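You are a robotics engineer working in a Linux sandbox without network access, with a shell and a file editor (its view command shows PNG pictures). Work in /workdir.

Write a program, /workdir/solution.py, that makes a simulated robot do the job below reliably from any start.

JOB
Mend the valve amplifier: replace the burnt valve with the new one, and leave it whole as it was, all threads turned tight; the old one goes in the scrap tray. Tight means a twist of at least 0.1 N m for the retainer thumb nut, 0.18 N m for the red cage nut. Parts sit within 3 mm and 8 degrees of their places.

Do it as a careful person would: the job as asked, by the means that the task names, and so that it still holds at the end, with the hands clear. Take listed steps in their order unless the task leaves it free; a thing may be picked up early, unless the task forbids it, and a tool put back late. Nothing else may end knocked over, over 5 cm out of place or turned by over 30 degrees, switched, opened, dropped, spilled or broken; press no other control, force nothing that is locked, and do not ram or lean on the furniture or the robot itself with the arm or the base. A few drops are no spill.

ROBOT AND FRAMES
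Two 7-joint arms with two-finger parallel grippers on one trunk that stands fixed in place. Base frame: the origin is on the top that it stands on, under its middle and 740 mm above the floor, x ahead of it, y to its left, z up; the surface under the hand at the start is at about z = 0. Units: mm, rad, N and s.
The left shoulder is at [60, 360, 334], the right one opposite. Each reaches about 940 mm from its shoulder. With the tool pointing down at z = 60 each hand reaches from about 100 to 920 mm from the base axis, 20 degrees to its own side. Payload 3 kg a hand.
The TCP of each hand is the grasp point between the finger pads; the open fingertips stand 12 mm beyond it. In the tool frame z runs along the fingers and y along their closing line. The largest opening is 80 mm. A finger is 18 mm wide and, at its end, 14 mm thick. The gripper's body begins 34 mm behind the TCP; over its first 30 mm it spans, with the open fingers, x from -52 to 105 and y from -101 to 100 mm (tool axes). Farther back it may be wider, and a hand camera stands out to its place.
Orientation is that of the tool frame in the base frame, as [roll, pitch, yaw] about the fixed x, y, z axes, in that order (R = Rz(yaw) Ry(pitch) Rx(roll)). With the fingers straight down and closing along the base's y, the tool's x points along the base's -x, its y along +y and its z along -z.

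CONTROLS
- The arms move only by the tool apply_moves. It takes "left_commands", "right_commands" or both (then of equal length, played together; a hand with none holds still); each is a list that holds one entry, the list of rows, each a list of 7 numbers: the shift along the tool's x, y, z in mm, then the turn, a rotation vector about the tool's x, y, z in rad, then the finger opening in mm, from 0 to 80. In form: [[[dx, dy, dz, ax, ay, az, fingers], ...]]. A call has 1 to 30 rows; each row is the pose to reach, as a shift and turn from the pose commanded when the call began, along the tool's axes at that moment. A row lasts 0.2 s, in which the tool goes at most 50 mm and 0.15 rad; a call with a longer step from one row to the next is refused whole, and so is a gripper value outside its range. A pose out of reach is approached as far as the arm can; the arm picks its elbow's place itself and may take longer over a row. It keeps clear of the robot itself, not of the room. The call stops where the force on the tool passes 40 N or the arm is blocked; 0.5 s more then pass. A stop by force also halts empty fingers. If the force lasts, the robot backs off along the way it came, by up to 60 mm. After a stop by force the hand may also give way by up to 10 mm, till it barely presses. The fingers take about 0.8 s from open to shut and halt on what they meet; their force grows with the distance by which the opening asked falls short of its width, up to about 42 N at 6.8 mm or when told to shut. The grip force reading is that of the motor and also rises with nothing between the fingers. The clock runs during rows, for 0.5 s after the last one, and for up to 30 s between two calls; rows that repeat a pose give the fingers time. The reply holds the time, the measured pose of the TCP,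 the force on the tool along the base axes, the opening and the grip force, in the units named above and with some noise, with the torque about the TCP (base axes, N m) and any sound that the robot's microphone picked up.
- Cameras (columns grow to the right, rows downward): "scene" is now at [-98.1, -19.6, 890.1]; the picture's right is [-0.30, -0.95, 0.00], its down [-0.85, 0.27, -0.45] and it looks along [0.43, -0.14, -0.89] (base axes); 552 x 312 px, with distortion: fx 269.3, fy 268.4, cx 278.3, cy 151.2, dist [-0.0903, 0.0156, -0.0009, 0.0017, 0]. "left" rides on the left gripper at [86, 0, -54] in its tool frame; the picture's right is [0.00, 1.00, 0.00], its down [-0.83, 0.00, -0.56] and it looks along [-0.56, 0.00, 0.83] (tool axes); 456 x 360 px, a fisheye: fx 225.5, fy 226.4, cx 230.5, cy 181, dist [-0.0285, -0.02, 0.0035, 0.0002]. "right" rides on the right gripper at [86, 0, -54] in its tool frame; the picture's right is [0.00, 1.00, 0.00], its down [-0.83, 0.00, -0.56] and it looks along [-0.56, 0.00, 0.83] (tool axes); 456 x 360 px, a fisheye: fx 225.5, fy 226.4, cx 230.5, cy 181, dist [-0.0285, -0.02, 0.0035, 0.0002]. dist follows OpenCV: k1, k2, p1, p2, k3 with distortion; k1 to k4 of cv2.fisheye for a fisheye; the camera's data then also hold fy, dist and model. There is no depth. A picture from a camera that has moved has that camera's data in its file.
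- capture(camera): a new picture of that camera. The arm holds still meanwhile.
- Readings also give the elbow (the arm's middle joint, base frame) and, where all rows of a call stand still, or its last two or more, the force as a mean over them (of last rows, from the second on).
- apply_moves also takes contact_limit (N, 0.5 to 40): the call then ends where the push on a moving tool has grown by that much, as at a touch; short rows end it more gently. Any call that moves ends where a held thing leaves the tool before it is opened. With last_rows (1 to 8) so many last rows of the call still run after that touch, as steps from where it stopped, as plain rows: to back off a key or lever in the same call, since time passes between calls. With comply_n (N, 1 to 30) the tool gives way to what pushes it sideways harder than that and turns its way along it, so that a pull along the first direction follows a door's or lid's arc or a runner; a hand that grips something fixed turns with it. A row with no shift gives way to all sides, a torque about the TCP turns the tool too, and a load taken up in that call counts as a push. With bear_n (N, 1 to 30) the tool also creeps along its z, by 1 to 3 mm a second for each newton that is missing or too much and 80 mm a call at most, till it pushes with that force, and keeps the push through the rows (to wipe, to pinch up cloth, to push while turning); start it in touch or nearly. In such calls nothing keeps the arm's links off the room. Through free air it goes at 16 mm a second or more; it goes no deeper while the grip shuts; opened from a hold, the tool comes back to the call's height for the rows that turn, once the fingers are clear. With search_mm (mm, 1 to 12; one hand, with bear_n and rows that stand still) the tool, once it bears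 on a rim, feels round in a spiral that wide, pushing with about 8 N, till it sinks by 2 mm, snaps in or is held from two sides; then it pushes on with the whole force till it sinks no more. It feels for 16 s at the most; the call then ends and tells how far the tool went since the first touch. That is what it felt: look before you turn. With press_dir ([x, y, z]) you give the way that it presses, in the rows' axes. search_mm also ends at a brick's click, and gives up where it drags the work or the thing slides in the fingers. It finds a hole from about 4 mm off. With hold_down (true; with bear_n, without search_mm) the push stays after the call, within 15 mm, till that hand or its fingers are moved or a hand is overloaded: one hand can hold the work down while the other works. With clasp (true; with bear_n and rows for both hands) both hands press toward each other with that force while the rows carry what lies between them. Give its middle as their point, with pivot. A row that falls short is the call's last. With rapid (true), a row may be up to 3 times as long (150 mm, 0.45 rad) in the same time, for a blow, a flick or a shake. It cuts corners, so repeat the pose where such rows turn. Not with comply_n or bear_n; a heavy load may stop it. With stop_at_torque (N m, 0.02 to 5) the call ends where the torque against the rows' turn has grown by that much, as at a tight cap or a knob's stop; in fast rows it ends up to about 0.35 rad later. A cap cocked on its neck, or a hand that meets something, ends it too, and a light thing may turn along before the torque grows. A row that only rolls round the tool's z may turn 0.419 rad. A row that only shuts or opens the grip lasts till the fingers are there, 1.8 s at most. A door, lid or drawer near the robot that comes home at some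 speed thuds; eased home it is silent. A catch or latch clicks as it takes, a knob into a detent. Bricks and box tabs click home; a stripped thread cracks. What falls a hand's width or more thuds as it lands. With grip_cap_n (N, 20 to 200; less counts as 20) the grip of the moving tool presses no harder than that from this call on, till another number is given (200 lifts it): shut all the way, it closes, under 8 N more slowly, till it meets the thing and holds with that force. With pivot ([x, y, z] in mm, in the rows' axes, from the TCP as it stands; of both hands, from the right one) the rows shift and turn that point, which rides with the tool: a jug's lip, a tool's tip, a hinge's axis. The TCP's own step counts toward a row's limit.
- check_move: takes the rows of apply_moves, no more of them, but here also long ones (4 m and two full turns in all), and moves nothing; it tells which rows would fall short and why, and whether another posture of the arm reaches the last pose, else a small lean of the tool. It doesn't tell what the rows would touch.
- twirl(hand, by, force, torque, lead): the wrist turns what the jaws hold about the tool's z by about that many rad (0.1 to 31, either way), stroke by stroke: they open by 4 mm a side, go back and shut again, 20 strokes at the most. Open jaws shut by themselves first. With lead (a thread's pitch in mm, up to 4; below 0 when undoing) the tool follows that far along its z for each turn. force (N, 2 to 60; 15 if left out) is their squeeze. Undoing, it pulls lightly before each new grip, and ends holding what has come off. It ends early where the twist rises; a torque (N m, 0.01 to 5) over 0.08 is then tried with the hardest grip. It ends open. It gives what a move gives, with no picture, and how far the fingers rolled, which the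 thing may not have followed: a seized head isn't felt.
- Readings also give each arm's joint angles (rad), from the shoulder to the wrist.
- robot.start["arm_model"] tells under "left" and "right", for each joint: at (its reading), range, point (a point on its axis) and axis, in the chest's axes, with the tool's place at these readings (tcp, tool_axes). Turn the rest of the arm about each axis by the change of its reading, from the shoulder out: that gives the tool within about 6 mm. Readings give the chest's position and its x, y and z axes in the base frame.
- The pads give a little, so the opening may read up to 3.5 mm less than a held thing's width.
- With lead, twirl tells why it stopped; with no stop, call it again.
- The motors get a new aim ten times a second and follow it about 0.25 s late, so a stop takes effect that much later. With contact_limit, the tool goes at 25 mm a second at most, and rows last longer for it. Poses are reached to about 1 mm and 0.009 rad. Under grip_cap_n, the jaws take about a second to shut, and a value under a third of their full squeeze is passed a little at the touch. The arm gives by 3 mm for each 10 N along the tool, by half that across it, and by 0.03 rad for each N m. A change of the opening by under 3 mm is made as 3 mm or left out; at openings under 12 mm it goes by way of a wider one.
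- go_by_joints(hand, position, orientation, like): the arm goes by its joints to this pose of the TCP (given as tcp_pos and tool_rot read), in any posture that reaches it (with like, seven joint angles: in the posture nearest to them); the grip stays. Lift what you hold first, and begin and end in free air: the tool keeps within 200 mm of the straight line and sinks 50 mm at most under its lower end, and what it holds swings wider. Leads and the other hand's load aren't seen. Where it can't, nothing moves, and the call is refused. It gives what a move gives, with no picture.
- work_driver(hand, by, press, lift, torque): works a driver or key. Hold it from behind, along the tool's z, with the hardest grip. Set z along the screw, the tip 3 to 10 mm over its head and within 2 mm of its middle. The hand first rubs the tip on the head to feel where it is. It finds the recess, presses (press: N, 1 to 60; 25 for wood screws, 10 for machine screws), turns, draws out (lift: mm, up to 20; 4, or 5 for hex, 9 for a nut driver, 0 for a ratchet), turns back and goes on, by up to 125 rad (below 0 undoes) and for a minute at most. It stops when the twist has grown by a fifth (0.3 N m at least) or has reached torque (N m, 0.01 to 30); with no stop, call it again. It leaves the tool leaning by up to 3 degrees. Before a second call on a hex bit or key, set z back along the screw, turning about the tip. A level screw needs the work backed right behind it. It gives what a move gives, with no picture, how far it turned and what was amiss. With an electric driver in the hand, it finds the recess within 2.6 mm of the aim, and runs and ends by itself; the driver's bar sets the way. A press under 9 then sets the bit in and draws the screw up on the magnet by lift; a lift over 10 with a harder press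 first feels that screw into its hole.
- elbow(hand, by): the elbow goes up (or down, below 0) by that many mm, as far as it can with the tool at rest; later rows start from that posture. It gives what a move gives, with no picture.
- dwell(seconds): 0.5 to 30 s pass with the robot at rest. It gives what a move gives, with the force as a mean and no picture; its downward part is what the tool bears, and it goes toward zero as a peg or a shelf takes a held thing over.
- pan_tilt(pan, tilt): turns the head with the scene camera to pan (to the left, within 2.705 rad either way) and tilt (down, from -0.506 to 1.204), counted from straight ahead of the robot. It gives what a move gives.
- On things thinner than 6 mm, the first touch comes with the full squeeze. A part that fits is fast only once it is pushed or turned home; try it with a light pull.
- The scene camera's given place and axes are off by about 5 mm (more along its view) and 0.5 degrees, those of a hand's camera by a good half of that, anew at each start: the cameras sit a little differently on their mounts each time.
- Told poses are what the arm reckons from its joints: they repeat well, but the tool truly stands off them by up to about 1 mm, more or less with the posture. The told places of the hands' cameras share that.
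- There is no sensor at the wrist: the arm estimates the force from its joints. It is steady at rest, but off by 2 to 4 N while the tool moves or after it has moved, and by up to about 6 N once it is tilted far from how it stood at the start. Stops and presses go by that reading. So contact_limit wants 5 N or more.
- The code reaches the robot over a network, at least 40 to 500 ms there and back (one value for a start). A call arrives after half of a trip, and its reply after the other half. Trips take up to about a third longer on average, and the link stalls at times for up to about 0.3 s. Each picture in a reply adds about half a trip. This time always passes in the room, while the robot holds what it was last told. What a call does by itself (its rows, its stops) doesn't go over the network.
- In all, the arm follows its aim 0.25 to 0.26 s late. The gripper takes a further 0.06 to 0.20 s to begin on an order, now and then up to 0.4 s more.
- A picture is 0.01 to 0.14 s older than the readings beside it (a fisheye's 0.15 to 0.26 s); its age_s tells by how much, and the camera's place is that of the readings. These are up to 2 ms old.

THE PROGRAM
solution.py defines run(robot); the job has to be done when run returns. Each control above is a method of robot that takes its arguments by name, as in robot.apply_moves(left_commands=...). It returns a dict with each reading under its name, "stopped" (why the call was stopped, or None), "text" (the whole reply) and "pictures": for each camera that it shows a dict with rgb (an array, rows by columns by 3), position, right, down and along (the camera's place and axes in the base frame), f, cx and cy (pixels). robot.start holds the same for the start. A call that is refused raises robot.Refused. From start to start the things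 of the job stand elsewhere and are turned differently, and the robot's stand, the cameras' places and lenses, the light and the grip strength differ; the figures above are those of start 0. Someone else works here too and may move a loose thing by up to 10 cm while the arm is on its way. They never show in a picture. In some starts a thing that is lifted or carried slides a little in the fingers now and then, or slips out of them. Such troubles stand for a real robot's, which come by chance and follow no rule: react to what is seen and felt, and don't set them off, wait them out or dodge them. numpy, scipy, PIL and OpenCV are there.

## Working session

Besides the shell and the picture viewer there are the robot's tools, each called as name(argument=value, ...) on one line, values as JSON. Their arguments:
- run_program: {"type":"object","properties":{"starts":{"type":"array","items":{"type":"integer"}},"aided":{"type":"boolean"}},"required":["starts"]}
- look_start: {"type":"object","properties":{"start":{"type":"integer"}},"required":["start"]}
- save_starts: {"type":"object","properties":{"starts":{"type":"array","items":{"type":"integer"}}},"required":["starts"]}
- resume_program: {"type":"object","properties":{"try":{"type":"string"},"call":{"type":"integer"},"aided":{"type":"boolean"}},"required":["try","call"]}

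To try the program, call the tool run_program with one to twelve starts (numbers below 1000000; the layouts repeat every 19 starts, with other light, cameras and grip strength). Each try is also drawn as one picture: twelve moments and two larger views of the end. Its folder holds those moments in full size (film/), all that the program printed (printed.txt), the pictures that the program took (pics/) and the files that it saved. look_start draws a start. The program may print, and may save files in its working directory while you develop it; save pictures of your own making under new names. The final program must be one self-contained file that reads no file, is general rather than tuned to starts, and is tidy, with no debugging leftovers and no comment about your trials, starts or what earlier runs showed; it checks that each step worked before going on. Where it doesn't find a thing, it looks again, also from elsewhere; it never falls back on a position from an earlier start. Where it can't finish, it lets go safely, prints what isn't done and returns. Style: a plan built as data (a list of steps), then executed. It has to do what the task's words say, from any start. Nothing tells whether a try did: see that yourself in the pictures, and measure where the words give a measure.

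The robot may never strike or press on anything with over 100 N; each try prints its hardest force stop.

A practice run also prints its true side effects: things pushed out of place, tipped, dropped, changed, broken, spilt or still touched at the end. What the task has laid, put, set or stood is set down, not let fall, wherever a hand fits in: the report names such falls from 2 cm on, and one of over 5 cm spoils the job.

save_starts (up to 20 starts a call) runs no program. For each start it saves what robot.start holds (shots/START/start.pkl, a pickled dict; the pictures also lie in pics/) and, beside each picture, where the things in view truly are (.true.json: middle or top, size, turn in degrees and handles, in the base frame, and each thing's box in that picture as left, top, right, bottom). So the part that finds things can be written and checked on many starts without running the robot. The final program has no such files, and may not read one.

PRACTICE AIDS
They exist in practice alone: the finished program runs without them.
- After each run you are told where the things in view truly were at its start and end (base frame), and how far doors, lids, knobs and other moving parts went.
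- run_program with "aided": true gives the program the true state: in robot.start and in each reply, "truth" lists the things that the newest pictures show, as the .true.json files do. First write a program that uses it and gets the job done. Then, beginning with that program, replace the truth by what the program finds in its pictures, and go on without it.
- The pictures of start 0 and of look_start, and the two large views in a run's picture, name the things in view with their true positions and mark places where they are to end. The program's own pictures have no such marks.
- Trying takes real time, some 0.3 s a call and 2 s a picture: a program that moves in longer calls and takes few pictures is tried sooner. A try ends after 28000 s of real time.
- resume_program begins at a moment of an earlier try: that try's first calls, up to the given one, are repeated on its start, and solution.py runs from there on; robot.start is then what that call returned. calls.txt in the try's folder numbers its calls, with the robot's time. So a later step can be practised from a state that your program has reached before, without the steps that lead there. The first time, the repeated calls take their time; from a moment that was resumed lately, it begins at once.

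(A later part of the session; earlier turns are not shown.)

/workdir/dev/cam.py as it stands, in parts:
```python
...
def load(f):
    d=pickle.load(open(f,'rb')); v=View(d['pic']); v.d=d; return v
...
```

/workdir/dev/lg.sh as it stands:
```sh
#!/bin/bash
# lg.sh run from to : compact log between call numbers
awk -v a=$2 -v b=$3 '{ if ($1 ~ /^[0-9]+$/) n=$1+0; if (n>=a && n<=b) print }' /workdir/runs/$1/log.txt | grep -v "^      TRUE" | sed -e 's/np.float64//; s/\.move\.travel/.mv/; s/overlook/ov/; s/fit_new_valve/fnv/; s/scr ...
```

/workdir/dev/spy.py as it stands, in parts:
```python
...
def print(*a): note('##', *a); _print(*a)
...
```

```bash
cd /workdir; dev/lg.sh 038_start106 495 530 210; uptime; ps aux --sort=-%cpu | head -5 | cut -c1-150; ls -l --time-style=full-iso runs/038_start106/c*.pkl | awk '{print $7,$9}' | sed 's/\.[0-9]* runs.*\// /' | tr '\n' ';'
```

```text
495 t979 do_up.tighten.outer.twirl L [253.4 -134.1 157.7] yaw -126 F [0.8 -0.8 -2.1] Tz 0.12 w 27.7 0.0 q [0.6 0.3 0.6 2.3 -0.2 0.6 -0.8] ez622 {'by': 1.4 'force': 20 'torque': 0.11000000000000001 'lead': 0.8} 
   > twirl (False True)
496 t981 do_up.tighten.wind_back L [253.3 -134.2 157.7] yaw -45 F [0.2 0.0 0.0] Tz 0.05 w 27.7 0.0 q [0.8 0.2 0.4 2.3 -0.1 0.6 0.5] ez624   
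497 t989 do_up.tighten.outer.twirl L [253.4 -134.1 157.5] yaw -125 F [-1.3 -0.1 -1.9] Tz 0.01 w 26.0 0.0 q [0.6 0.3 0.6 2.3 -0.2 0.6 -0.8] ez622 {'by': 1.4 'force': 20 'torque': 0.11000000000000001 'lead': 0.8}
   > twirl (False True)
498 t991 do_up.tighten.wind_back L [253.3 -134.3 157.9] yaw -45 F [0.8 -1.3 -2.9] Tz 0.08 w 29.0 0.0 q [0.8 0.2 0.4 2.3 -0.1 0.6 0.5] ez624   
499 t1005 do_up.tighten.outer.twirl L [253.5 -134.1 157.6] yaw -66 F [-0.7 0.2 1.2] Tz 0.01 w 26.6 0.0 q [0.8 0.2 0.4 2.3 -0.2 0.6 0.2] ez623 {'by': 1.4 'force': 20 'torque': 0.11000000000000001 'lead': 0.8} ST
      TEXT fingers rolled: 0.733 | strokes: 2 | stopped: the twist at the wrist rose to the torque asked for
   > twirl (True True)
500 t1006 do_up.back_off L [253.5 -133.6 187.3] yaw -66 F [-1.2 -1.6 -1.2] Tz -0.13 w 26.6 0.1 q [0.7 0.2 0.5 2.3 -0.1 0.7 0.1] ez633   
STEP 500 do_up outer thumb nut True
502 t1012 do_up.locate.glance_at.ov.move_to_first L [459.4 387.7 120.3] yaw 179 tilt 15 F [0.5 -0.8 -1.4] Tz -0.06 w 26.6 0.0 q [0.4 0.0 -0.4 2.9 0.4 0.0 -3.6] ez649   
503 do_up.locate.glance_at.ov PIC left [529.0 386.0 195.0]
   > sightings ('inner thumb nut' [[528.1 386.9 13.5]])
505 t1017 do_up.start_thread.take.move L [498.4 386.5 94.2] yaw -34 tilt 7 F [-1.4 -0.8 -0.5] Tz -0.12 w 26.6 0.0 q [0.9 0.3 -0.8 2.6 0.8 0.3 -1.2] ez621   
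506 t1022 do_up.start_thread.take.move L [530.3 386.1 33.0] yaw 89 F [-0.9 -1.2 -0.9] Tz 0.06 w 26.6 0.1 q [1.0 0.8 -1.0 2.4 1.2 0.7 0.7] ez526   
      TEXT left joints allow a turn about the tool's z of: [5.934 -1.396] | the left forearm leant on something up to 5 N
507 do_up.start_thread.take PIC left [529.0 299.0 88.0]
   > sightings ('inner thumb nut' [[527.2 386.8 13.5]])
508 t1024 do_up.start_thread.take.close_on.settle L [530.2 386.0 33.5] yaw 89 F [-1.9 0.7 -3.1] Tz -0.03 w 26.6 0.1 q [1.0 0.8 -1.0 2.4 1.2 0.7 0.7] ez527   
509 t1025 do_up.start_thread.take.close_on.settle L [528.6 386.6 33.9] yaw 89 F [-0.5 -0.2 -1.1] Tz 0.09 w 26.6 0.0 q [1.0 0.8 -1.0 2.4 1.2 0.7 0.7] ez528   
510 t1027 do_up.start_thread.take.close_on.settle L [527.9 387.5 33.7] yaw 89 F [1.2 -0.4 -0.2] Tz 0.04 w 26.6 0.0 q [1.0 0.8 -1.0 2.4 1.2 0.7 0.7] ez528   
511 t1029 do_up.start_thread.take.close_on.feel L [528.4 387.2 17.9] yaw 89 F [0.4 0.0 -1.0] Tz 0.16 w 26.6 0.1 q [1.0 0.8 -0.9 2.3 1.2 0.6 0.7] ez518 CL8  
512 t1030 do_up.start_thread.take.close_on.grip.fingers L [528.2 387.1 17.8] yaw 89 F [0.4 0.4 -0.7] Tz 0.16 w 15.8 44.1 q [1.0 0.8 -0.9 2.3 1.2 0.6 0.7] ez518 cap200  
513 t1032 do_up.start_thread.take.lift L [527.8 386.7 42.6] yaw 89 F [0.4 0.9 -1.6] Tz 0.15 w 15.8 44.2 q [1.1 0.7 -1.0 2.4 1.2 0.7 0.7] ez535   
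515 t1038 do_up.start_thread.lower_onto.move L [253.2 -71.6 209.8] yaw -34 F [-0.6 -0.3 -1.7] Tz -0.02 w 15.8 44.5 q [1.4 -0.0 -0.3 2.5 -0.0 0.7 0.6] ez653   
516 t1040 do_up.start_thread.lower_onto.settle L [253.2 -71.5 209.5] yaw -34 F [-0.7 -0.2 -0.6] Tz 0.08 w 15.8 43.7 q [1.4 -0.0 -0.3 2.5 -0.0 0.7 0.6] ez653   
517 t1041 do_up.start_thread.lower_onto.settle L [255.8 -71.9 210.5] yaw -34 F [-1.4 0.7 -2.9] Tz -0.03 w 15.8 44.6 q [1.4 -0.0 -0.3 2.5 -0.0 0.7 0.6] ez653   
518 t1043 do_up.start_thread.lower_onto.settle L [254.8 -72.0 209.2] yaw -34 F [-1.1 -0.6 -1.5] Tz -0.01 w 15.8 44.2 q [1.4 -0.0 -0.3 2.5 -0.0 0.7 0.6] ez653   
519 t1045 do_up.start_thread.lower_onto.feel L [255.5 -72.5 178.0] yaw -34 F [-0.3 0.3 -1.2] Tz 0.01 w 15.8 44.1 q [1.4 0.0 -0.3 2.5 0.0 0.6 0.5] ez647 CL8  
520 t1046 do_up.start_thread.lower_onto.settle L [255.7 -72.3 178.6] yaw -34 F [-0.6 0.7 -2.1] Tz -0.05 w 15.8 44.0 q [1.4 0.0 -0.3 2.5 0.0 0.6 0.5] ez647   
521 t1048 do_up.start_thread.lower_onto.settle L [255.7 -72.3 178.0] yaw -34 F [-0.1 0.8 -0.4] Tz 0.06 w 15.8 44.3 q [1.4 0.0 -0.3 2.5 0.0 0.6 0.5] ez647   
522 t1050 do_up.start_thread.lower_onto.settle L [254.3 -72.2 178.2] yaw -35 F [-1.1 1.5 -0.6] Tz -0.1 w 15.8 44.1 q [1.4 0.0 -0.3 2.5 0.0 0.6 0.5] ez647   
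523 t1052 do_up.start_thread.lower_onto.feel L [255.6 -72.8 165.7] yaw -35 F [-1.1 -0.4 -0.1] Tz 0.14 w 15.8 43.9 q [1.4 0.1 -0.3 2.5 0.0 0.6 0.5] ez644 CL8 STOP row 8 touch
524 t1057 do_up.start_thread.lower_onto L [252.7 -71.0 158.6] yaw -35 F [-1.6 -1.2 -2.1] Tz 0.1 w 15.8 44.0 q [1.4 0.1 -0.2 2.5 0.0 0.6 0.5] ez643 {'bear_n': 6 'search_mm': 4} STOP row 3 it sank and bears again
525 t1058 do_up.start_thread.release.fingers L [252.7 -71.0 158.5] yaw -35 F [-1.4 -0.4 -2.3] Tz 0.1 w 27.8 0.1 q [1.4 0.1 -0.2 2.5 0.0 0.6 0.5] ez643   
526 t1059 do_up.start_thread.release.back_off L [252.5 -70.9 183.6] yaw -35 F [1.0 1.0 -2.6] Tz -0.01 w 27.8 0.1 q [1.4 0.0 -0.2 2.5 0.0 0.6 0.5] ez649   
528 t1062 do_up.grip_on_thread.centre_on.ov.move_to_first L [303.2 -121.1 219.7] yaw -45 tilt 15 F [0.5 0.7 0.0] Tz -0.07 w 27.8 0.0 q [1.3 0.2 -0.2 2.0 0.1 1.1 0.2] ez621   
529 do_up.grip_on_thread.centre_on.ov PIC left [255.0 -72.0 294.0]
   > sightings ('inner thumb nut' [])
 09:23:44 up 16:31,  0 users,  load average: 0.00, 0.00, 0.04
USER       PID %CPU %MEM    VSZ   RSS TTY      STAT START   TIME COMMAND
root         1  0.4  0.3  67224 14704 ?        S<Ll Dec24   3:58 /process_api --firecracker-init --addr 0.0.0.0:2024 --max-ws-buffer-size 32768 --bloc
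root      4766  0.3  0.0      0     0 ?        I    Dec24   2:57 [kdamond.0]
root        15  0.0  0.0      0     0 ?        I    Dec24   0:12 [rcu_preempt]
08:40:29 c0005.pkl;08:40:37 c0008.pkl;08:40:43 c0011.pkl;08:40:49 c0014.pkl;08:40:56 c0017.pkl;08:41:03 c0020.pkl;08:41:08 c0023.pkl;08:41:16 c0026.pkl;08:41:28 c0030.pkl;08:41:33 c0033.pkl;08:41:38 c0036.pkl;08:44:52 c0082.pkl;08:45:44 c0098.pkl;08:45:51 c0101.pkl;08:45:56 c0104.pkl;08:48:48 c0152.pkl;08:48:56 c0155.pkl;08:49:00 c0158.pkl;08:49:04 c0161.pkl;08:53:21 c0249.pkl;08:54:06 c0265.pkl;08:54:36 c0276.pkl;08:55:13 c0285.pkl;08:55:19 c0288.pkl;08:55:24 c0291.pkl;08:55:28 c0294.pkl;08:55:41 c0297.pkl;08:55:53 c0301.pkl;08:55:58 c0304.pkl;08:56:14 c0308.pkl;08:56:29 c0312.pkl;08:56:35 c0318.pkl;08:57:13 c0335.pkl;08:57:28 c0339.pkl;08:57:32 c0342.pkl;08:59:30 c0377.pkl;09:02:08 c0409.pkl;09:02:16 c0412.pkl;09:02:22 c0415.pkl;09:03:22 c0436.pkl;09:03:30 c0440.pkl;09:03:38 c0444.pkl;09:04:19 c0462.pkl;09:07:57 c0503.pkl;09:08:12 c0507.pkl;09:09:28 c0529.pkl;09:09:33 c0532.pkl;09:09:38 c0535.pkl;09:14:39 c0603.pkl;09:14:48 c0606.pkl;09:14:56 c0609.pkl;09:15:53 c0627.pkl;09:15:59 c0630.pkl;09:16:04 c0633.pkl;09:17:03 c0653.pkl;
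```

```bash
cd /workdir; dev/lg.sh 038_start106 240 250 200; grep -l "leant" runs/0[23]*/log.txt; for r in runs/031_start*; do echo $r; grep -E "undo.park.move_to_first L|start_thread.take.move L" $r/log.txt | sed -E 's/ F \[.* q / q /' | cut -c1-150;  python3 - $r <<'EOF'
import re,sys
seen=[]
for l in open(sys.argv[1]+'/log.txt'):
    for m in re.finditer(r"\('leaflet', (\[[^)]*)\)",l):
        if m.group(1) not in seen and abs(eval(m.group(1))[0][1])<250: seen.append(m.group(1))
print(seen)
EOF
done
```

```text
240 t450 undo.lift L [254.1 -71.8 180.3] yaw -35 F [-0.7 0.5 -1.6] Tz 0.03 w 15.8 44.2 q [0.6 0.0 0.5 2.5 -0.0 0.6 0.6] ez648   
242 t456 undo.park.move_to_first L [526.2 388.1 41.5] yaw 89 F [0.6 0.0 -0.8] Tz -0.08 w 15.8 43.9 q [-0.1 0.4 -0.0 2.5 0.0 0.3 1.5] ez596   
243 t459 undo.park.feel L [527.1 387.9 18.4] yaw 89 F [0.5 -0.5 0.8] Tz 0.01 w 15.8 43.7 q [-0.1 0.5 -0.0 2.5 0.0 0.2 1.5] ez581 CL8 STOP row 11 touch
      TEXT left joints allow a turn about the tool's z of: [5.934 -1.396] | stopped in row 11 touch
244 t460 undo.park.release.fingers L [527.1 387.8 18.4] yaw 89 F [0.3 -0.6 0.7] Tz 0.01 w 27.8 0.0 q [-0.1 0.5 -0.0 2.5 0.0 0.2 1.5] ez581   
245 t461 undo.park.release.back_off L [526.3 388.0 38.3] yaw 89 F [0.2 1.1 -1.4] Tz 0.05 w 27.8 0.0 q [-0.0 0.4 -0.0 2.5 0.0 0.3 1.5] ez594   
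247 t467 undo.locate.glance_at.ov.move_to_first L [488.0 389.7 99.1] yaw -58 tilt 8 F [-0.5 -0.3 -0.8] Tz 0.03 w 27.8 0.1 q [-0.5 0.1 0.4 2.7 -0.2 0.1 -0.9] ez635   
248 t471 undo.locate.glance_at.ov.move_to_first L [455.8 390.7 119.4] yaw 180 tilt 15 F [-0.5 -0.9 -1.4] Tz -0.02 w 27.8 0.1 q [-1.4 0.1 1.2 2.9 -0.6 0.0 -2.8] ez647   
249 undo.locate.glance_at.ov PIC left [525.0 390.0 194.0]
   > sightings ('inner thumb nut' [[527.2 387.2 13.5]])
STEP 249 undo inner thumb nut True
runs/022_start37/log.txt
runs/024_start37/log.txt
runs/033_start39/log.txt
runs/034_start39/log.txt
runs/035_start39/log.txt
runs/038_start106/log.txt
runs/031_start39
74 t148 undo.park.move_to_first L [382.7, 587.9, 39.7] yaw -90 tilt 0 F [0.4, -1.4, -1.0] Tz 0.08 w 27.0 38.9   
142 t292 undo.park.move_to_first L [394.3, 497.5, 42.5] yaw -89 tilt 0 F [0.1, -0.6, -0.7] Tz 0.35 w 16.0 39.1   
233 t443 undo.park.move_to_first L [520.9, 496.8, 43.3] yaw -90 tilt 0 F [0.2, -1.6, 0.2] Tz 0.34 w 15.7 39.3   
462 t820 do_up.start_thread.take.move L [392.1, 497.3, 33.1] yaw -89 tilt 0 F [0.5, -1.6, -0.9] Tz 0.36 w 28.2 0.0   
529 t985 do_up.start_thread.take.move L [521.4, 496.6, 33.5] yaw -90 tilt 0 F [-0.1, -1.3, -0.9] Tz 0.24 w 27.0 0.2   
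652 t1245 do_up.start_thread.take.move L [383.4, 588.7, 35.6] yaw -90 tilt 0 F [0.6, -2.3, -0.4] Tz 0.23 w 37.9 0.0   
['[517.0, 113.0, 133.0], -94, 0']
runs/031_start40
77 t135 undo.park.move_to_first L [430.8, 488.0, 39.9] yaw -89 tilt 0 F [0.2, 0.0, -1.0] Tz -0.03 w 27.1 37.2   
145 t267 undo.park.move_to_first L [446.1, 398.2, 42.8] yaw -90 tilt 0 F [-0.5, 1.9, 0.1] Tz -0.14 w 16.1 36.7   
237 t412 undo.park.move_to_first L [509.5, 458.8, 40.5] yaw 90 tilt 0 F [-0.2, 0.4, -0.7] Tz -0.14 w 16.1 37.0   
400 t684 do_up.start_thread.take.move L [447.6, 411.3, 97.6] yaw -52 tilt 3 F [-1.0, 0.6, 0.7] Tz -0.14 w 28.1 0.1   
401 t686 do_up.start_thread.take.move L [447.9, 396.9, 34.4] yaw -90 tilt 0 F [-0.9, 0.2, 0.1] Tz -0.03 w 28.1 0.0   
470 t850 do_up.start_thread.take.move L [508.7, 458.7, 33.1] yaw 90 tilt 0 F [-0.1, 0.1, 0.7] Tz -0.22 w 26.9 0.1   
593 t1083 do_up.start_thread.take.move L [432.1, 487.8, 38.1] yaw -90 tilt 0 F [0.0, 1.6, 1.0] Tz -0.01 w 37.9 0.0   
['[618.0, 119.0, 133.0], -91, 0']
runs/031_start45
75 t151 undo.park.move_to_first L [382.5, 438.3, 40.3] yaw -90 tilt 0 F [-0.2, 1.0, 0.7] Tz 0.08 w 26.9 39.5   
143 t300 undo.park.move_to_first L [396.3, 347.2, 42.7] yaw -90 tilt 0 F [-0.3, 1.5, -0.5] Tz -0.07 w 16.0 40.3   
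234 t460 undo.park.move_to_first L [446.1, 333.0, 42.2] yaw -90 tilt 0 F [-1.6, 0.1, 1.4] Tz 0.23 w 16.0 39.7   
422 t819 do_up.start_thread.take.move L [394.6, 348.7, 32.0] yaw -89 tilt 0 F [0.1, 1.3, 1.5] Tz 0.11 w 28.1 0.1   
491 t1001 do_up.start_thread.take.move L [445.2, 348.4, 95.1] yaw -52 tilt 3 F [-0.1, 1.2, 1.5] Tz 0.07 w 27.0 0.0   
492 t1004 do_up.start_thread.take.move L [445.8, 334.3, 33.5] yaw -90 tilt 0 F [-0.1, 0.5, 1.3] Tz 0.17 w 27.0 0.0   
538 t1097 do_up.start_thread.take.move L [400.2, 291.9, 76.0] yaw -52 tilt 3 F [-0.6, 1.7, -0.7] Tz 0.25 w 28.6 0.0   
539 t1100 do_up.start_thread.take.move L [400.1, 277.9, 33.5] yaw -90 tilt 0 F [-0.5, 0.0, 0.5] Tz 0.07 w 28.6 0.1   
658 t1361 do_up.start_thread.take.move L [383.3, 438.3, 34.5] yaw -90 tilt 0 F [0.3, 0.7, -0.2] Tz 0.23 w 37.9 0.0   
['[561.0, 2.0, 133.0], -93, 0']
runs/031_start68
75 t134 undo.park.move_to_first L [380.5, 437.4, 39.6] yaw -90 tilt 0 F [1.0, 0.0, 2.4] Tz 0.05 w 26.9 38.9   
148 t276 undo.park.move_to_first L [392.7, 348.5, 42.1] yaw -90 tilt 0 F [0.0, 0.6, 2.1] Tz 0.07 w 16.7 39.1   
246 t426 undo.park.move_to_first L [515.6, 394.4, 42.6] yaw 90 tilt 0 F [1.0, -0.3, 1.0] Tz 0.04 w 15.9 39.8   
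452 t789 do_up.start_thread.take.move L [394.8, 361.1, 96.2] yaw -52 tilt 3 F [0.7, 1.5, 1.3] Tz 0.02 w 27.8 0.1   
453 t791 do_up.start_thread.take.move L [391.3, 346.9, 33.0] yaw -90 tilt 0 F [0.3, -0.6, 1.9] Tz 0.12 w 27.8 0.1   
518 t953 do_up.start_thread.take.move L [512.0, 394.1, 33.6] yaw 91 tilt 0 F [-0.4, -1.3, 1.0] Tz 0.01 w 27.1 0.1   
644 t1187 do_up.start_thread.take.move L [377.6, 437.9, 36.9] yaw -90 tilt 0 F [-0.1, -0.3, 2.2] Tz 0.07 w 38.0 0.0   
['[549.0, 27.0, 133.0], -86, 0']
runs/031_start70
73 t139 undo.park.move_to_first L [382.4, 587.7, 40.5] yaw -90 tilt 0 F [1.5, 0.6, 0.1] Tz 0.03 w 27.0 37.8   
141 t274 undo.park.move_to_first L [384.1, 497.6, 43.6] yaw -90 tilt 0 F [0.7, 0.0, 0.1] Tz 0.04 w 16.1 38.0   
232 t420 undo.park.move_to_first L [449.1, 556.3, 43.5] yaw 89 tilt 0 F [0.9, 0.5, 0.1] Tz 0.14 w 17.1 37.9   
450 t740 do_up.start_thread.take.move L [383.6, 511.7, 98.3] yaw -53 tilt 3 F [1.3, 1.2, 0.2] Tz 0.16 w 28.2 0.1   
451 t742 do_up.start_thread.take.move L [383.9, 498.1, 35.3] yaw -90 tilt 0 F [0.5, 0.6, 1.1] Tz 0.17 w 28.2 0.1   
520 t908 do_up.start_thread.take.move L [446.3, 556.6, 33.7] yaw 90 tilt 0 F [0.9, 1.4, 1.4] Tz 0.21 w 27.0 0.1   
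639 t1144 do_up.start_thread.take.move L [384.1, 588.5, 35.1] yaw -90 tilt 0 F [1.3, 0.3, 1.7] Tz 0.28 w 37.8 0.0   
['[552.0, 223.0, 133.0], -91, 0']
```

```bash
cd /workdir; python3 -c "
import pickle
m=pickle.load(open('shots/0/start.pkl','rb'))['arm_model']['left']
for k in ('range','at','point','axis','tcp'): print(k,m[k])"; grep -E "^[0-9]+ t" runs/038_start106/log.txt | grep -E "move|park" | grep " L " | sed -E 's/ F \[.* q / q /; s/\{.*//' | awk '{ $3=substr($3,length($3)-22); print }' | cut -c1-140; grep -h "leant" runs/0*/log.txt | cut -c1-200 | tail -12
```

```text
range [[-2.86234, 2.86234], [-1.72788, 1.72788], [-2.86234, 2.86234], [0.10472, 3.03687], [-2.86234, 2.86234], [-0.57596, 3.12414], [-3.64774, 2.07694]]
at [0.48677, 0.12235, 0.06178, 1.86925, -0.00698, 1.15244, 0.55135]
point [[60.0, 360.0, 0.0], [60.0, 360.0, 0.0], [94.1, 342.0, 313.7], [164.0, 299.2, 303.6], [491.6, 98.5, 222.1], [491.6, 98.5, 222.1], [566.3, 52.4, 115.0]]
axis [[0.0, 0.0, -1.0], [0.4678, 0.8838, 0.0], [-0.1079, 0.0571, -0.9925], [0.521, 0.8535, -0.0075], [-0.7775, 0.4783, 0.4083], [0.5235, 0.8521, -0.0012], [0.0025, -0.0001, 1.0]]
tcp [566.0, 52.5, 15.0]
4 t9 .overlook.move_to_first L [318.1, -30.2, 335.6] yaw -0 tilt 15 q [0.6, -0.2, 0.3, 2.2, 0.3, 1.3, 0.8] ez659
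7 t13 amplifier.move_to_first L [322.9, -24.3, 224.8] yaw 16 tilt 15 q [0.6, -0.0, 0.3, 2.4, 0.3, 0.9, 1.0] ez653
10 t17 amplifier.move_to_first L [256.5, -43.2, 215.4] yaw -40 tilt 0 q [0.7, -0.1, 0.4, 2.5, 0.1, 0.7, 0.4] ez657
13 t21 amplifier.move_to_first L [248.8, -112.2, 225.8] yaw -96 tilt 15 q [0.8, 0.2, 0.5, 2.1, -0.2, 1.1, -0.3] ez635
16 t25 amplifier.move_to_first L [195.5, -75.9, 325.4] yaw -152 tilt 15 q [0.9, -0.3, 0.5, 2.3, -0.2, 1.1, -1.3] ez658
19 t29 amplifier.move_to_first L [255.8, -43.3, 215.3] yaw 166 tilt 0 q [0.9, -0.1, 0.2, 2.5, 0.0, 0.7, -2.3] ez657
22 t33 amplifier.move_to_first L [204.9, 3.0, 225.3] yaw 138 tilt 15 q [1.0, -0.4, 0.2, 2.9, -0.1, 0.4, -2.6] ez656
25 t38 .overlook.move_to_first L [326.5, -231.9, 385.6] yaw 125 tilt 15 q [1.0, 0.1, 0.2, 1.8, -0.1, 0.9, -2.9] ez635
28 t43 .overlook.move_to_first L [409.6, 110.0, 385.6] yaw -94 tilt 7 q [0.6, -0.4, 0.0, 2.3, 0.1, 1.2, -1.1] ez659
29 t47 .overlook.move_to_first L [462.0, 325.9, 385.9] yaw -5 tilt 15 q [0.1, -0.3, -0.1, 2.2, -0.0, 1.5, 0.0] ez660
32 t50 .overlook.move_to_first L [342.3, 184.8, 305.3] yaw -32 tilt 15 q [0.4, -0.5, 0.1, 2.6, 0.1, 1.3, -0.0] ez652
35 t54 .overlook.move_to_first L [303.5, -87.7, 243.4] yaw -45 tilt 15 q [0.6, 0.1, 0.4, 2.1, 0.0, 1.2, 0.3] ez637
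38 t60 ndo.grip_on_thread.move L [268.9, -53.4, 204.9] yaw 171 tilt 5 q [0.6, -0.0, 0.5, 2.4, 0.1, 0.8, -2.2] ez652
39 t63 ndo.grip_on_thread.move L [254.3, -39.4, 199.6] yaw 110 tilt 0 q [0.6, -0.1, 0.5, 2.6, 0.1, 0.7, -3.3] ez656
76 t148 undo.park.move_to_first L [382.9, 437.1, 40.0] yaw -90 tilt 0 q [-0.2, 0.2, 0.0, 2.9, 0.1, 0.0, -1.9] ez627
77 t151 undo.park.feel L [382.8, 436.6, 14.4] yaw -90 tilt 0 q [-0.2, 0.3, 0.0, 2.9, 0.1, -0.0, -1.8] ez608
78 t152 do.park.release.fingers L [382.7, 436.7, 13.4] yaw -90 tilt 0 q [-0.2, 0.3, 0.0, 2.9, 0.1, -0.0, -1.8] ez607
79 t153 o.park.release.back_off L [381.9, 436.8, 41.5] yaw -90 tilt 0 q [-0.2, 0.2, 0.0, 2.9, 0.1, 0.0, -1.8] ez628
81 t156 .overlook.move_to_first L [383.7, 367.9, 68.9] yaw -90 tilt 15 q [0.4, 0.1, -0.5, 2.9, -0.9, 0.3, -0.8] ez644
84 t161 lift_off.move L [254.9, -39.0, 193.4] yaw -90 tilt 0 q [1.1, -0.1, -0.0, 2.6, -0.0, 0.7, -0.4] ez655
92 t179 _off.park.move_to_first L [487.8, 502.2, 118.5] yaw 0 tilt 0 q [0.4, 0.2, -0.7, 2.6, 0.2, 0.5, -0.5] ez634
93 t182 lift_off.park.feel L [488.0, 502.1, 92.9] yaw 0 tilt 0 q [0.4, 0.3, -0.6, 2.5, 0.4, 0.4, -0.6] ez622
94 t184 ff.park.release.fingers L [487.9, 502.2, 91.9] yaw 0 tilt 0 q [0.4, 0.3, -0.6, 2.5, 0.4, 0.4, -0.6] ez621
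95 t185 f.park.release.back_off L [487.4, 502.7, 133.2] yaw 0 tilt 0 q [0.5, 0.1, -0.7, 2.6, 0.2, 0.5, -0.4] ez640
97 t190 .overlook.move_to_first L [488.2, 432.7, 278.0] yaw -90 tilt 15 q [0.6, -0.3, -0.7, 2.5, -0.6, 1.0, -1.2] ez653
100 t196 .overlook.move_to_first L [281.6, -167.9, 237.6] yaw -67 tilt 15 q [1.2, 0.3, -0.0, 1.8, 0.0, 1.2, -0.0] ez608
103 t199 .overlook.move_to_first L [303.7, -183.5, 211.5] yaw -45 tilt 15 q [1.2, 0.4, -0.1, 1.8, 0.1, 1.2, 0.3] ez591
106 t205 ndo.grip_on_thread.move L [269.7, -148.7, 180.4] yaw 167 tilt 5 q [0.9, 0.3, 0.3, 2.1, -0.1, 0.8, -2.1] ez619
107 t208 ndo.grip_on_thread.move L [255.8, -134.6, 168.4] yaw 106 tilt 0 q [0.8, 0.2, 0.4, 2.3, -0.1, 0.7, -3.2] ez627
145 t293 undo.park.move_to_first L [401.2, 345.9, 45.3] yaw -90 tilt 0 q [0.5, 0.2, -0.3, 2.8, 0.5, 0.1, -1.9] ez626
146 t296 undo.park.feel L [400.8, 345.9, 18.3] yaw -90 tilt 0 q [0.3, 0.3, -0.1, 2.8, 0.6, 0.0, -2.0] ez608
147 t297 do.park.release.fingers L [400.9, 345.8, 18.2] yaw -90 tilt 0 q [0.3, 0.3, -0.1, 2.8, 0.6, 0.0, -2.0] ez608
148 t298 o.park.release.back_off L [401.0, 346.2, 39.3] yaw -90 tilt 0 q [0.4, 0.2, -0.2, 2.8, 0.5, 0.1, -1.9] ez623
150 t303 .overlook.move_to_first L [402.5, 401.0, 108.7] yaw 52 tilt 12 q [0.4, -0.1, -0.6, 2.9, 0.4, 0.4, 0.4] ez654
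151 t306 .overlook.move_to_first L [403.2, 414.9, 119.9] yaw 89 tilt 15 q [0.4, -0.1, -0.6, 2.8, 0.4, 0.5, 1.0] ez655
154 t312 .overlook.move_to_first L [303.1, -120.7, 216.5] yaw -46 tilt 15 q [1.0, 0.2, 0.0, 2.0, 0.1, 1.1, 0.2] ez621
157 t314 .overlook.move_to_first L [303.7, -55.4, 276.3] yaw -46 tilt 15 q [1.0, 0.0, 0.0, 2.2, 0.1, 1.2, 0.2] ez649
160 t318 .overlook.move_to_first L [302.6, -185.2, 276.2] yaw -46 tilt 15 q [1.0, 0.3, 0.1, 1.7, 0.1, 1.3, 0.3] ez605
163 t323 ndo.grip_on_thread.move L [253.8, -71.7, 172.7] yaw -147 tilt 0 q [0.9, 0.0, 0.2, 2.5, -0.0, 0.6, -1.4] ez646
242 t456 undo.park.move_to_first L [526.2, 388.1, 41.5] yaw 89 tilt 0 q [-0.1, 0.4, -0.0, 2.5, 0.0, 0.3, 1.5] ez596
243 t459 undo.park.feel L [527.1, 387.9, 18.4] yaw 89 tilt 0 q [-0.1, 0.5, -0.0, 2.5, 0.0, 0.2, 1.5] ez581
244 t460 do.park.release.fingers L [527.1, 387.8, 18.4] yaw 89 tilt 0 q [-0.1, 0.5, -0.0, 2.5, 0.0, 0.2, 1.5] ez581
245 t461 o.park.release.back_off L [526.3, 388.0, 38.3] yaw 89 tilt 0 q [-0.0, 0.4, -0.0, 2.5, 0.0, 0.3, 1.5] ez594
247 t467 .overlook.move_to_first L [488.0, 389.7, 99.1] yaw -58 tilt 8 q [-0.5, 0.1, 0.4, 2.7, -0.2, 0.1, -0.9] ez635
248 t471 .overlook.move_to_first L [455.8, 390.7, 119.4] yaw 180 tilt 15 q [-1.4, 0.1, 1.2, 2.9, -0.6, 0.0, -2.8] ez647
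251 t477 lift_off.move L [253.4, -103.5, 195.1] yaw -90 tilt 0 q [-1.3, -0.1, 2.5, 2.4, 0.1, 0.7, -0.5] ez643
258 t493 _off.park.move_to_first L [393.9, 301.5, 127.7] yaw 57 tilt 1 q [-2.2, 0.2, 2.2, 2.9, -0.5, 0.4, 1.5] ez653
259 t495 _off.park.move_to_first L [462.8, 374.3, 39.2] yaw 89 tilt 0 q [-2.3, -0.4, 2.5, 2.6, 1.0, 0.3, 0.8] ez595
260 t498 lift_off.park.feel L [463.3, 374.3, 14.9] yaw 89 tilt 0 q [-2.3, -0.6, 2.5, 2.5, 1.2, 0.4, 0.7] ez569
261 t499 ff.park.release.fingers L [463.3, 374.3, 14.8] yaw 89 tilt 0 q [-2.3, -0.6, 2.5, 2.5, 1.2, 0.4, 0.7] ez569
262 t500 f.park.release.back_off L [463.2, 374.3, 28.4] yaw 89 tilt 0 q [-2.2, -0.5, 2.4, 2.6, 1.1, 0.4, 0.7] ez579
264 t503 .overlook.move_to_first L [463.4, 443.7, 147.4] yaw 89 tilt 15 q [-1.7, -0.1, 1.5, 2.6, 0.5, 0.7, 0.9] ez650
267 t510 rnt_valve.pull_out.move L [256.2, -104.8, 175.3] yaw -52 tilt 0 q [-0.6, -0.5, 1.8, 2.3, 0.7, 0.8, -0.3] ez595
275 t526 .overlook.move_to_first L [366.3, 201.7, 305.9] yaw -27 tilt 15 q [-0.4, -0.7, 0.8, 2.5, 0.4, 1.4, -0.4] ez618
279 t533 rnt_valve.lay_down.move L [310.0, 249.3, 95.8] yaw 70 tilt 54 q [-0.7, 0.1, 0.7, 2.9, 1.0, 1.0, 0.3] ez643
284 t547 .overlook.move_to_first L [367.8, 201.2, 305.7] yaw -27 tilt 15 q [-0.4, -0.7, 0.8, 2.5, 0.4, 1.4, -0.4] ez619
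287 t551 .overlook.move_to_first L [350.0, 249.2, 140.8] yaw -21 tilt 15 q [-0.6, -0.4, 1.1, 2.8, 0.4, 0.8, -0.3] ez644
290 t554 .overlook.move_to_first L [341.1, 149.7, 140.2] yaw -37 tilt 15 q [-0.6, -0.2, 1.3, 2.7, 0.3, 0.8, -0.3] ez646
293 t557 .overlook.move_to_first L [367.1, 200.8, 140.5] yaw -27 tilt 15 q [-0.7, -0.3, 1.2, 2.7, 0.3, 0.8, -0.2] ez647
296 t565 .overlook.move_to_first L [272.3, -223.8, 310.3] yaw -70 tilt 15 q [-1.2, -0.6, 2.2, 1.5, 0.4, 1.6, -0.3] ez566
299 t571 .overlook.move_to_first L [226.3, -201.4, 311.2] yaw 144 tilt 10 q [-1.1, -0.1, 2.3, 2.1, 0.0, 0.8, -2.5] ez645
300 t573 .overlook.move_to_first L [217.7, -197.9, 310.9] yaw 117 tilt 15 q [-1.0, -0.0, 2.3, 2.2, -0.1, 0.7, -2.9] ez650
303 t575 .overlook.move_to_first L [238.7, -149.5, 310.6] yaw 121 tilt 15 q [-1.2, 0.1, 2.4, 2.3, -0.2, 0.7, -2.8] ez656
306 t582 .overlook.move_to_first L [312.4, -174.5, 248.2] yaw -95 tilt 11 q [-1.2, -0.2, 2.3, 2.1, 0.4, 0.8, -0.9] ez627
307 t587 .overlook.move_to_first L [378.4, -197.1, 140.8] yaw 34 tilt 15 q [-1.4, -0.8, 2.3, 1.8, 1.0, 1.1, 1.0] ez528
310 t592 .overlook.move_to_first L [328.9, -229.2, 145.2] yaw -110 tilt 11 q [-1.4, -0.6, 2.5, 1.9, 0.7, 0.7, -1.3] ez560
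311 t597 .overlook.move_to_first L [285.4, -259.2, 140.7] yaw 121 tilt 15 q [-1.4, -0.6, 2.6, 2.0, 0.5, 0.5, -3.3] ez560
317 t600 .overlook.move_to_first L [302.6, -219.0, 200.2] yaw 124 tilt 15 q [-1.3, -0.4, 2.4, 2.1, 0.4, 0.5, -3.2] ez601
324 t608 out.outer.approach.move L [345.1, -290.4, 134.4] yaw -91 tilt 8 q [-1.4, -1.0, 2.3, 1.5, 0.9, 1.1, -0.9] ez473
325 t610 out.outer.approach.move L [347.1, -294.2, 51.5] yaw -84 tilt 8 q [-1.4, -1.1, 2.4, 1.4, 1.0, 1.1, -0.8] ez427
334 t628 .overlook.move_to_first L [403.1, -191.4, 140.5] yaw 36 tilt 15 q [-1.3, -0.9, 2.0, 1.7, 1.2, 1.2, 0.9] ez491
337 t634 .overlook.move_to_first L [354.1, -226.1, 145.4] yaw -108 tilt 11 q [-1.3, -0.7, 2.3, 1.9, 1.0, 0.8, -1.4] ez532
338 t638 .overlook.move_to_first L [309.5, -257.2, 140.1] yaw 123 tilt 15 q [-1.4, -0.6, 2.6, 1.9, 0.6, 0.5, -3.3] ez553
341 t641 .overlook.move_to_first L [326.9, -217.7, 140.2] yaw 126 tilt 15 q [-1.4, -0.5, 2.5, 2.1, 0.6, 0.4, -3.3] ez569
346 t648 _up.outer.approach.move L [366.7, -267.4, 89.8] yaw -90 tilt 12 q [-1.4, -1.2, 2.2, 1.3, 0.8, 1.3, -0.8] ez418
347 t650 _up.outer.approach.move L [368.2, -269.4, 49.3] yaw -83 tilt 13 q [-1.4, -1.2, 2.2, 1.2, 0.8, 1.3, -0.7] ez389
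355 t665 _new_valve.pick_up.move L [449.4, 149.3, 459.7] yaw -90 tilt 0 q [-0.6, -0.6, 0.8, 2.1, 0.4, 1.5, -1.5] ez626
394 t742 plug_in.lower_onto.move L [254.0, -103.6, 239.4] yaw -53 tilt 0 q [0.6, -0.0, 0.6, 2.3, 0.0, 0.8, 0.2] ez651
408 t785 in_socket.move_to_first L [250.0, -104.0, 190.7] yaw -0 tilt 0 q [0.6, 0.1, 0.5, 2.4, -0.1, 0.7, 1.2] ez642
411 t791 .overlook.move_to_first L [462.3, 440.7, 147.2] yaw 91 tilt 15 q [-0.0, -0.0, -0.2, 2.6, 0.4, 0.6, 1.0] ez651
414 t794 put_back.take.move L [462.8, 371.4, 22.6] yaw 91 tilt 0 q [0.1, 0.4, -0.1, 2.7, 0.2, 0.1, 1.4] ez601
422 t808 ut_back.lower_onto.move L [262.8, -4.1, 207.0] yaw -58 tilt 0 q [0.9, -0.2, 0.2, 2.6, 0.1, 0.7, 0.0] ez660
423 t810 ut_back.lower_onto.move L [255.8, -103.5, 207.5] yaw -90 tilt 0 q [0.9, 0.0, 0.2, 2.4, -0.0, 0.7, -0.4] ez646
435 t832 .overlook.move_to_first L [254.2, -171.7, 221.4] yaw -91 tilt 15 q [1.0, 0.3, 0.3, 1.9, -0.2, 1.2, -0.2] ez608
438 t838 .overlook.move_to_first L [388.9, 298.5, 120.0] yaw 55 tilt 9 q [0.4, -0.1, -0.3, 2.9, 0.4, 0.3, 0.8] ez658
439 t840 .overlook.move_to_first L [400.9, 414.3, 119.1] yaw 89 tilt 15 q [0.3, -0.1, -0.5, 2.8, 0.4, 0.5, 0.9] ez656
442 t846 .start_thread.take.move L [400.3, 358.7, 95.9] yaw -53 tilt 3 q [0.5, -0.0, -0.5, 2.9, 0.2, 0.3, -1.1] ez652
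443 t849 .start_thread.take.move L [400.6, 344.4, 33.3] yaw -90 tilt 0 q [0.3, 0.3, -0.1, 2.8, 0.6, 0.1, -2.0] ez619
451 t862 _thread.lower_onto.move L [255.1, -134.9, 188.3] yaw 26 tilt 0 q [1.4, 0.2, -0.2, 2.3, 0.0, 0.7, 1.6] ez633
461 t880 .overlook.move_to_first L [302.7, -183.5, 219.1] yaw -45 tilt 15 q [1.2, 0.4, -0.1, 1.8, 0.1, 1.2, 0.3] ez594
464 t885 _up.grip_on_thread.move L [254.2, -134.2, 175.7] yaw 25 tilt 0 q [1.4, 0.2, -0.2, 2.3, 0.1, 0.7, 1.6] ez630
502 t1012 .overlook.move_to_first L [459.4, 387.7, 120.3] yaw 179 tilt 15 q [0.4, 0.0, -0.4, 2.9, 0.4, 0.0, -3.6] ez649
505 t1017 .start_thread.take.move L [498.4, 386.5, 94.2] yaw -34 tilt 7 q [0.9, 0.3, -0.8, 2.6, 0.8, 0.3, -1.2] ez621
506 t1022 .start_thread.take.move L [530.3, 386.1, 33.0] yaw 89 tilt 0 q [1.0, 0.8, -1.0, 2.4, 1.2, 0.7, 0.7] ez526
515 t1038 _thread.lower_onto.move L [253.2, -71.6, 209.8] yaw -34 tilt 0 q [1.4, -0.0, -0.3, 2.5, -0.0, 0.7, 0.6] ez653
528 t1062 .overlook.move_to_first L [303.2, -121.1, 219.7] yaw -45 tilt 15 q [1.3, 0.2, -0.2, 2.0, 0.1, 1.1, 0.2] ez621
531 t1065 .overlook.move_to_first L [303.8, -56.6, 279.2] yaw -45 tilt 15 q [1.3, 0.0, -0.3, 2.2, 0.1, 1.2, 0.2] ez649
534 t1068 .overlook.move_to_first L [303.3, -186.2, 279.0] yaw -45 tilt 15 q [1.3, 0.4, -0.2, 1.7, 0.2, 1.3, 0.2] ez603
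537 t1071 _up.grip_on_thread.move L [254.2, -72.2, 175.8] yaw -34 tilt 0 q [1.4, 0.0, -0.2, 2.5, 0.0, 0.6, 0.5] ez647
602 t1228 .overlook.move_to_first L [281.2, -166.9, 240.4] yaw -67 tilt 15 q [0.8, 0.3, 0.5, 1.8, -0.1, 1.2, 0.1] ez606
605 t1234 .overlook.move_to_first L [489.1, 433.5, 278.5] yaw -90 tilt 15 q [0.1, -0.3, -0.2, 2.5, -0.4, 0.9, -1.4] ez660
608 t1240 put_back.take.move L [488.4, 502.2, 129.4] yaw -0 tilt 0 q [-0.1, 0.1, -0.3, 2.6, 0.1, 0.5, -0.4] ez640
617 t1257 ut_back.lower_onto.move L [255.9, -38.4, 284.8] yaw -91 tilt 0 q [0.8, -0.3, 0.3, 2.5, 0.1, 0.9, -0.6] ez659
626 t1276 .overlook.move_to_first L [253.8, -107.0, 331.0] yaw -91 tilt 15 q [0.8, 0.0, 0.5, 2.0, -0.1, 1.4, -0.3] ez648
629 t1281 .overlook.move_to_first L [387.2, 365.8, 70.7] yaw -90 tilt 15 q [0.1, 0.1, -0.1, 2.9, -0.9, 0.3, -0.7] ez644
632 t1284 .start_thread.take.move L [387.3, 434.9, 38.0] yaw -90 tilt 0 q [-0.4, 0.2, 0.1, 2.9, -0.3, 0.1, -1.6] ez624
641 t1299 _thread.lower_onto.move L [250.5, -38.2, 205.7] yaw 29 tilt 0 q [0.1, -0.2, 1.0, 2.6, 0.3, 0.7, 1.4] ez652
652 t1320 .overlook.move_to_first L [303.6, -87.5, 250.0] yaw -46 tilt 15 q [0.1, 0.2, 1.0, 2.1, -0.1, 1.2, 0.4] ez633
655 t1325 _up.grip_on_thread.move L [254.2, -38.2, 206.3] yaw 30 tilt 0 q [0.1, -0.2, 1.0, 2.6, 0.3, 0.7, 1.4] ez652
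      TEXT left joints allow a turn about the tool's z of: [3.316, -2.793] | the left wrist leant on something, up to 15 N
      TEXT left joints allow a turn about the tool's z of: [3.491, -2.443] | the left wrist leant on something, up to 173 N | hardest press of base, trunk or arm so far: 166 N | stops so far: 2, the h
      TEXT left joints allow a turn about the tool's z of: [2.967, -4.538] | the left forearm leant on something, up to 12 N | stopped in row 11 (left hand): the force on the tool changed by as much a
      TEXT left joints allow a turn about the tool's z of: [2.967, -4.538] | the left forearm leant on something, up to 7 N
      TEXT left joints allow a turn about the tool's z of: [2.967, -4.189] | the left wrist leant on something, up to 11 N | stops so far: 1 | stopped in row 7 (left hand): the arm was blocked; the co
      TEXT left joints allow a turn about the tool's z of: [0.524, -6.109] | the left forearm leant on something, up to 12 N | stops so far: 1 | stopped in row 26 (left hand): the arm was blocked; the
      TEXT left joints allow a turn about the tool's z of: [0.524, -6.109] | the left forearm leant on something, up to 15 N | stops so far: 1 | stopped in row 26 (left hand): the arm was blocked; the
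      TEXT left joints allow a turn about the tool's z of: [5.934, -1.396] | the left forearm leant on something, up to 5 N
```

```bash
cd /workdir && ls && ls dev | head -100 && wc -l src/*.py && cat dev/mk.sh
```

```text
__pycache__
dev
pics
runs
shots
solution.py
src
start0
aid.py
cam.py
clean_027.py
clean_037.py
core.py
e1.py
e2.py
e3.py
e4.py
e5.py
e6.py
e7.py
e8.py
e9.py
ed.py
ev.sh
fake.py
kin.py
layouts.pkl
lg.sh
lib.py
lib0.py
log.py
m1.png
m2.png
mis.sh
mk.sh
mont.py
mounts011.pkl
mv.py
o.png
old
ov1.png
ov2.png
overview.py
room.py
sh.sh
show.py
spy.py
st.py
t1.py
t10.py
t11.py
t12.py
t13.py
t14.py
t15.py
t16.py
t17.py
t18.py
t19.py
t2.py
t20.py
t21.py
t22.py
t23.py
t24.py
t25.py
t26.py
t27.py
t28.py
t29.py
t3.py
t30.py
t31.py
t32.py
t33.py
t34.py
t35.py
t36.py
t37.py
t4.py
t40.py
t41.py
t42.py
t43.py
t44.py
t45.py
t46.py
t47.py
t48.py
t49.py
t5.py
t50.py
t51.py
t52.py
t53.py
t54.py
t55.py
t6.py
t7.py
t8.py
t9.py
valves.pkl
vis.py
vy.py
x1.py
x2.py
x3.py
x4.py
  303 src/a_core.py
  193 src/b_vis.py
   62 src/c_room.py
  444 src/d_things.py
  298 src/e_bench.py
  615 src/f_job.py
 1915 total
#!/bin/bash
cd /workdir; cat src/[a-f]_*.py "$@" > solution.py; python3 -m py_compile solution.py && wc -l solution.py; python3 -m pyflakes solution.py 2>/dev/null | head
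```

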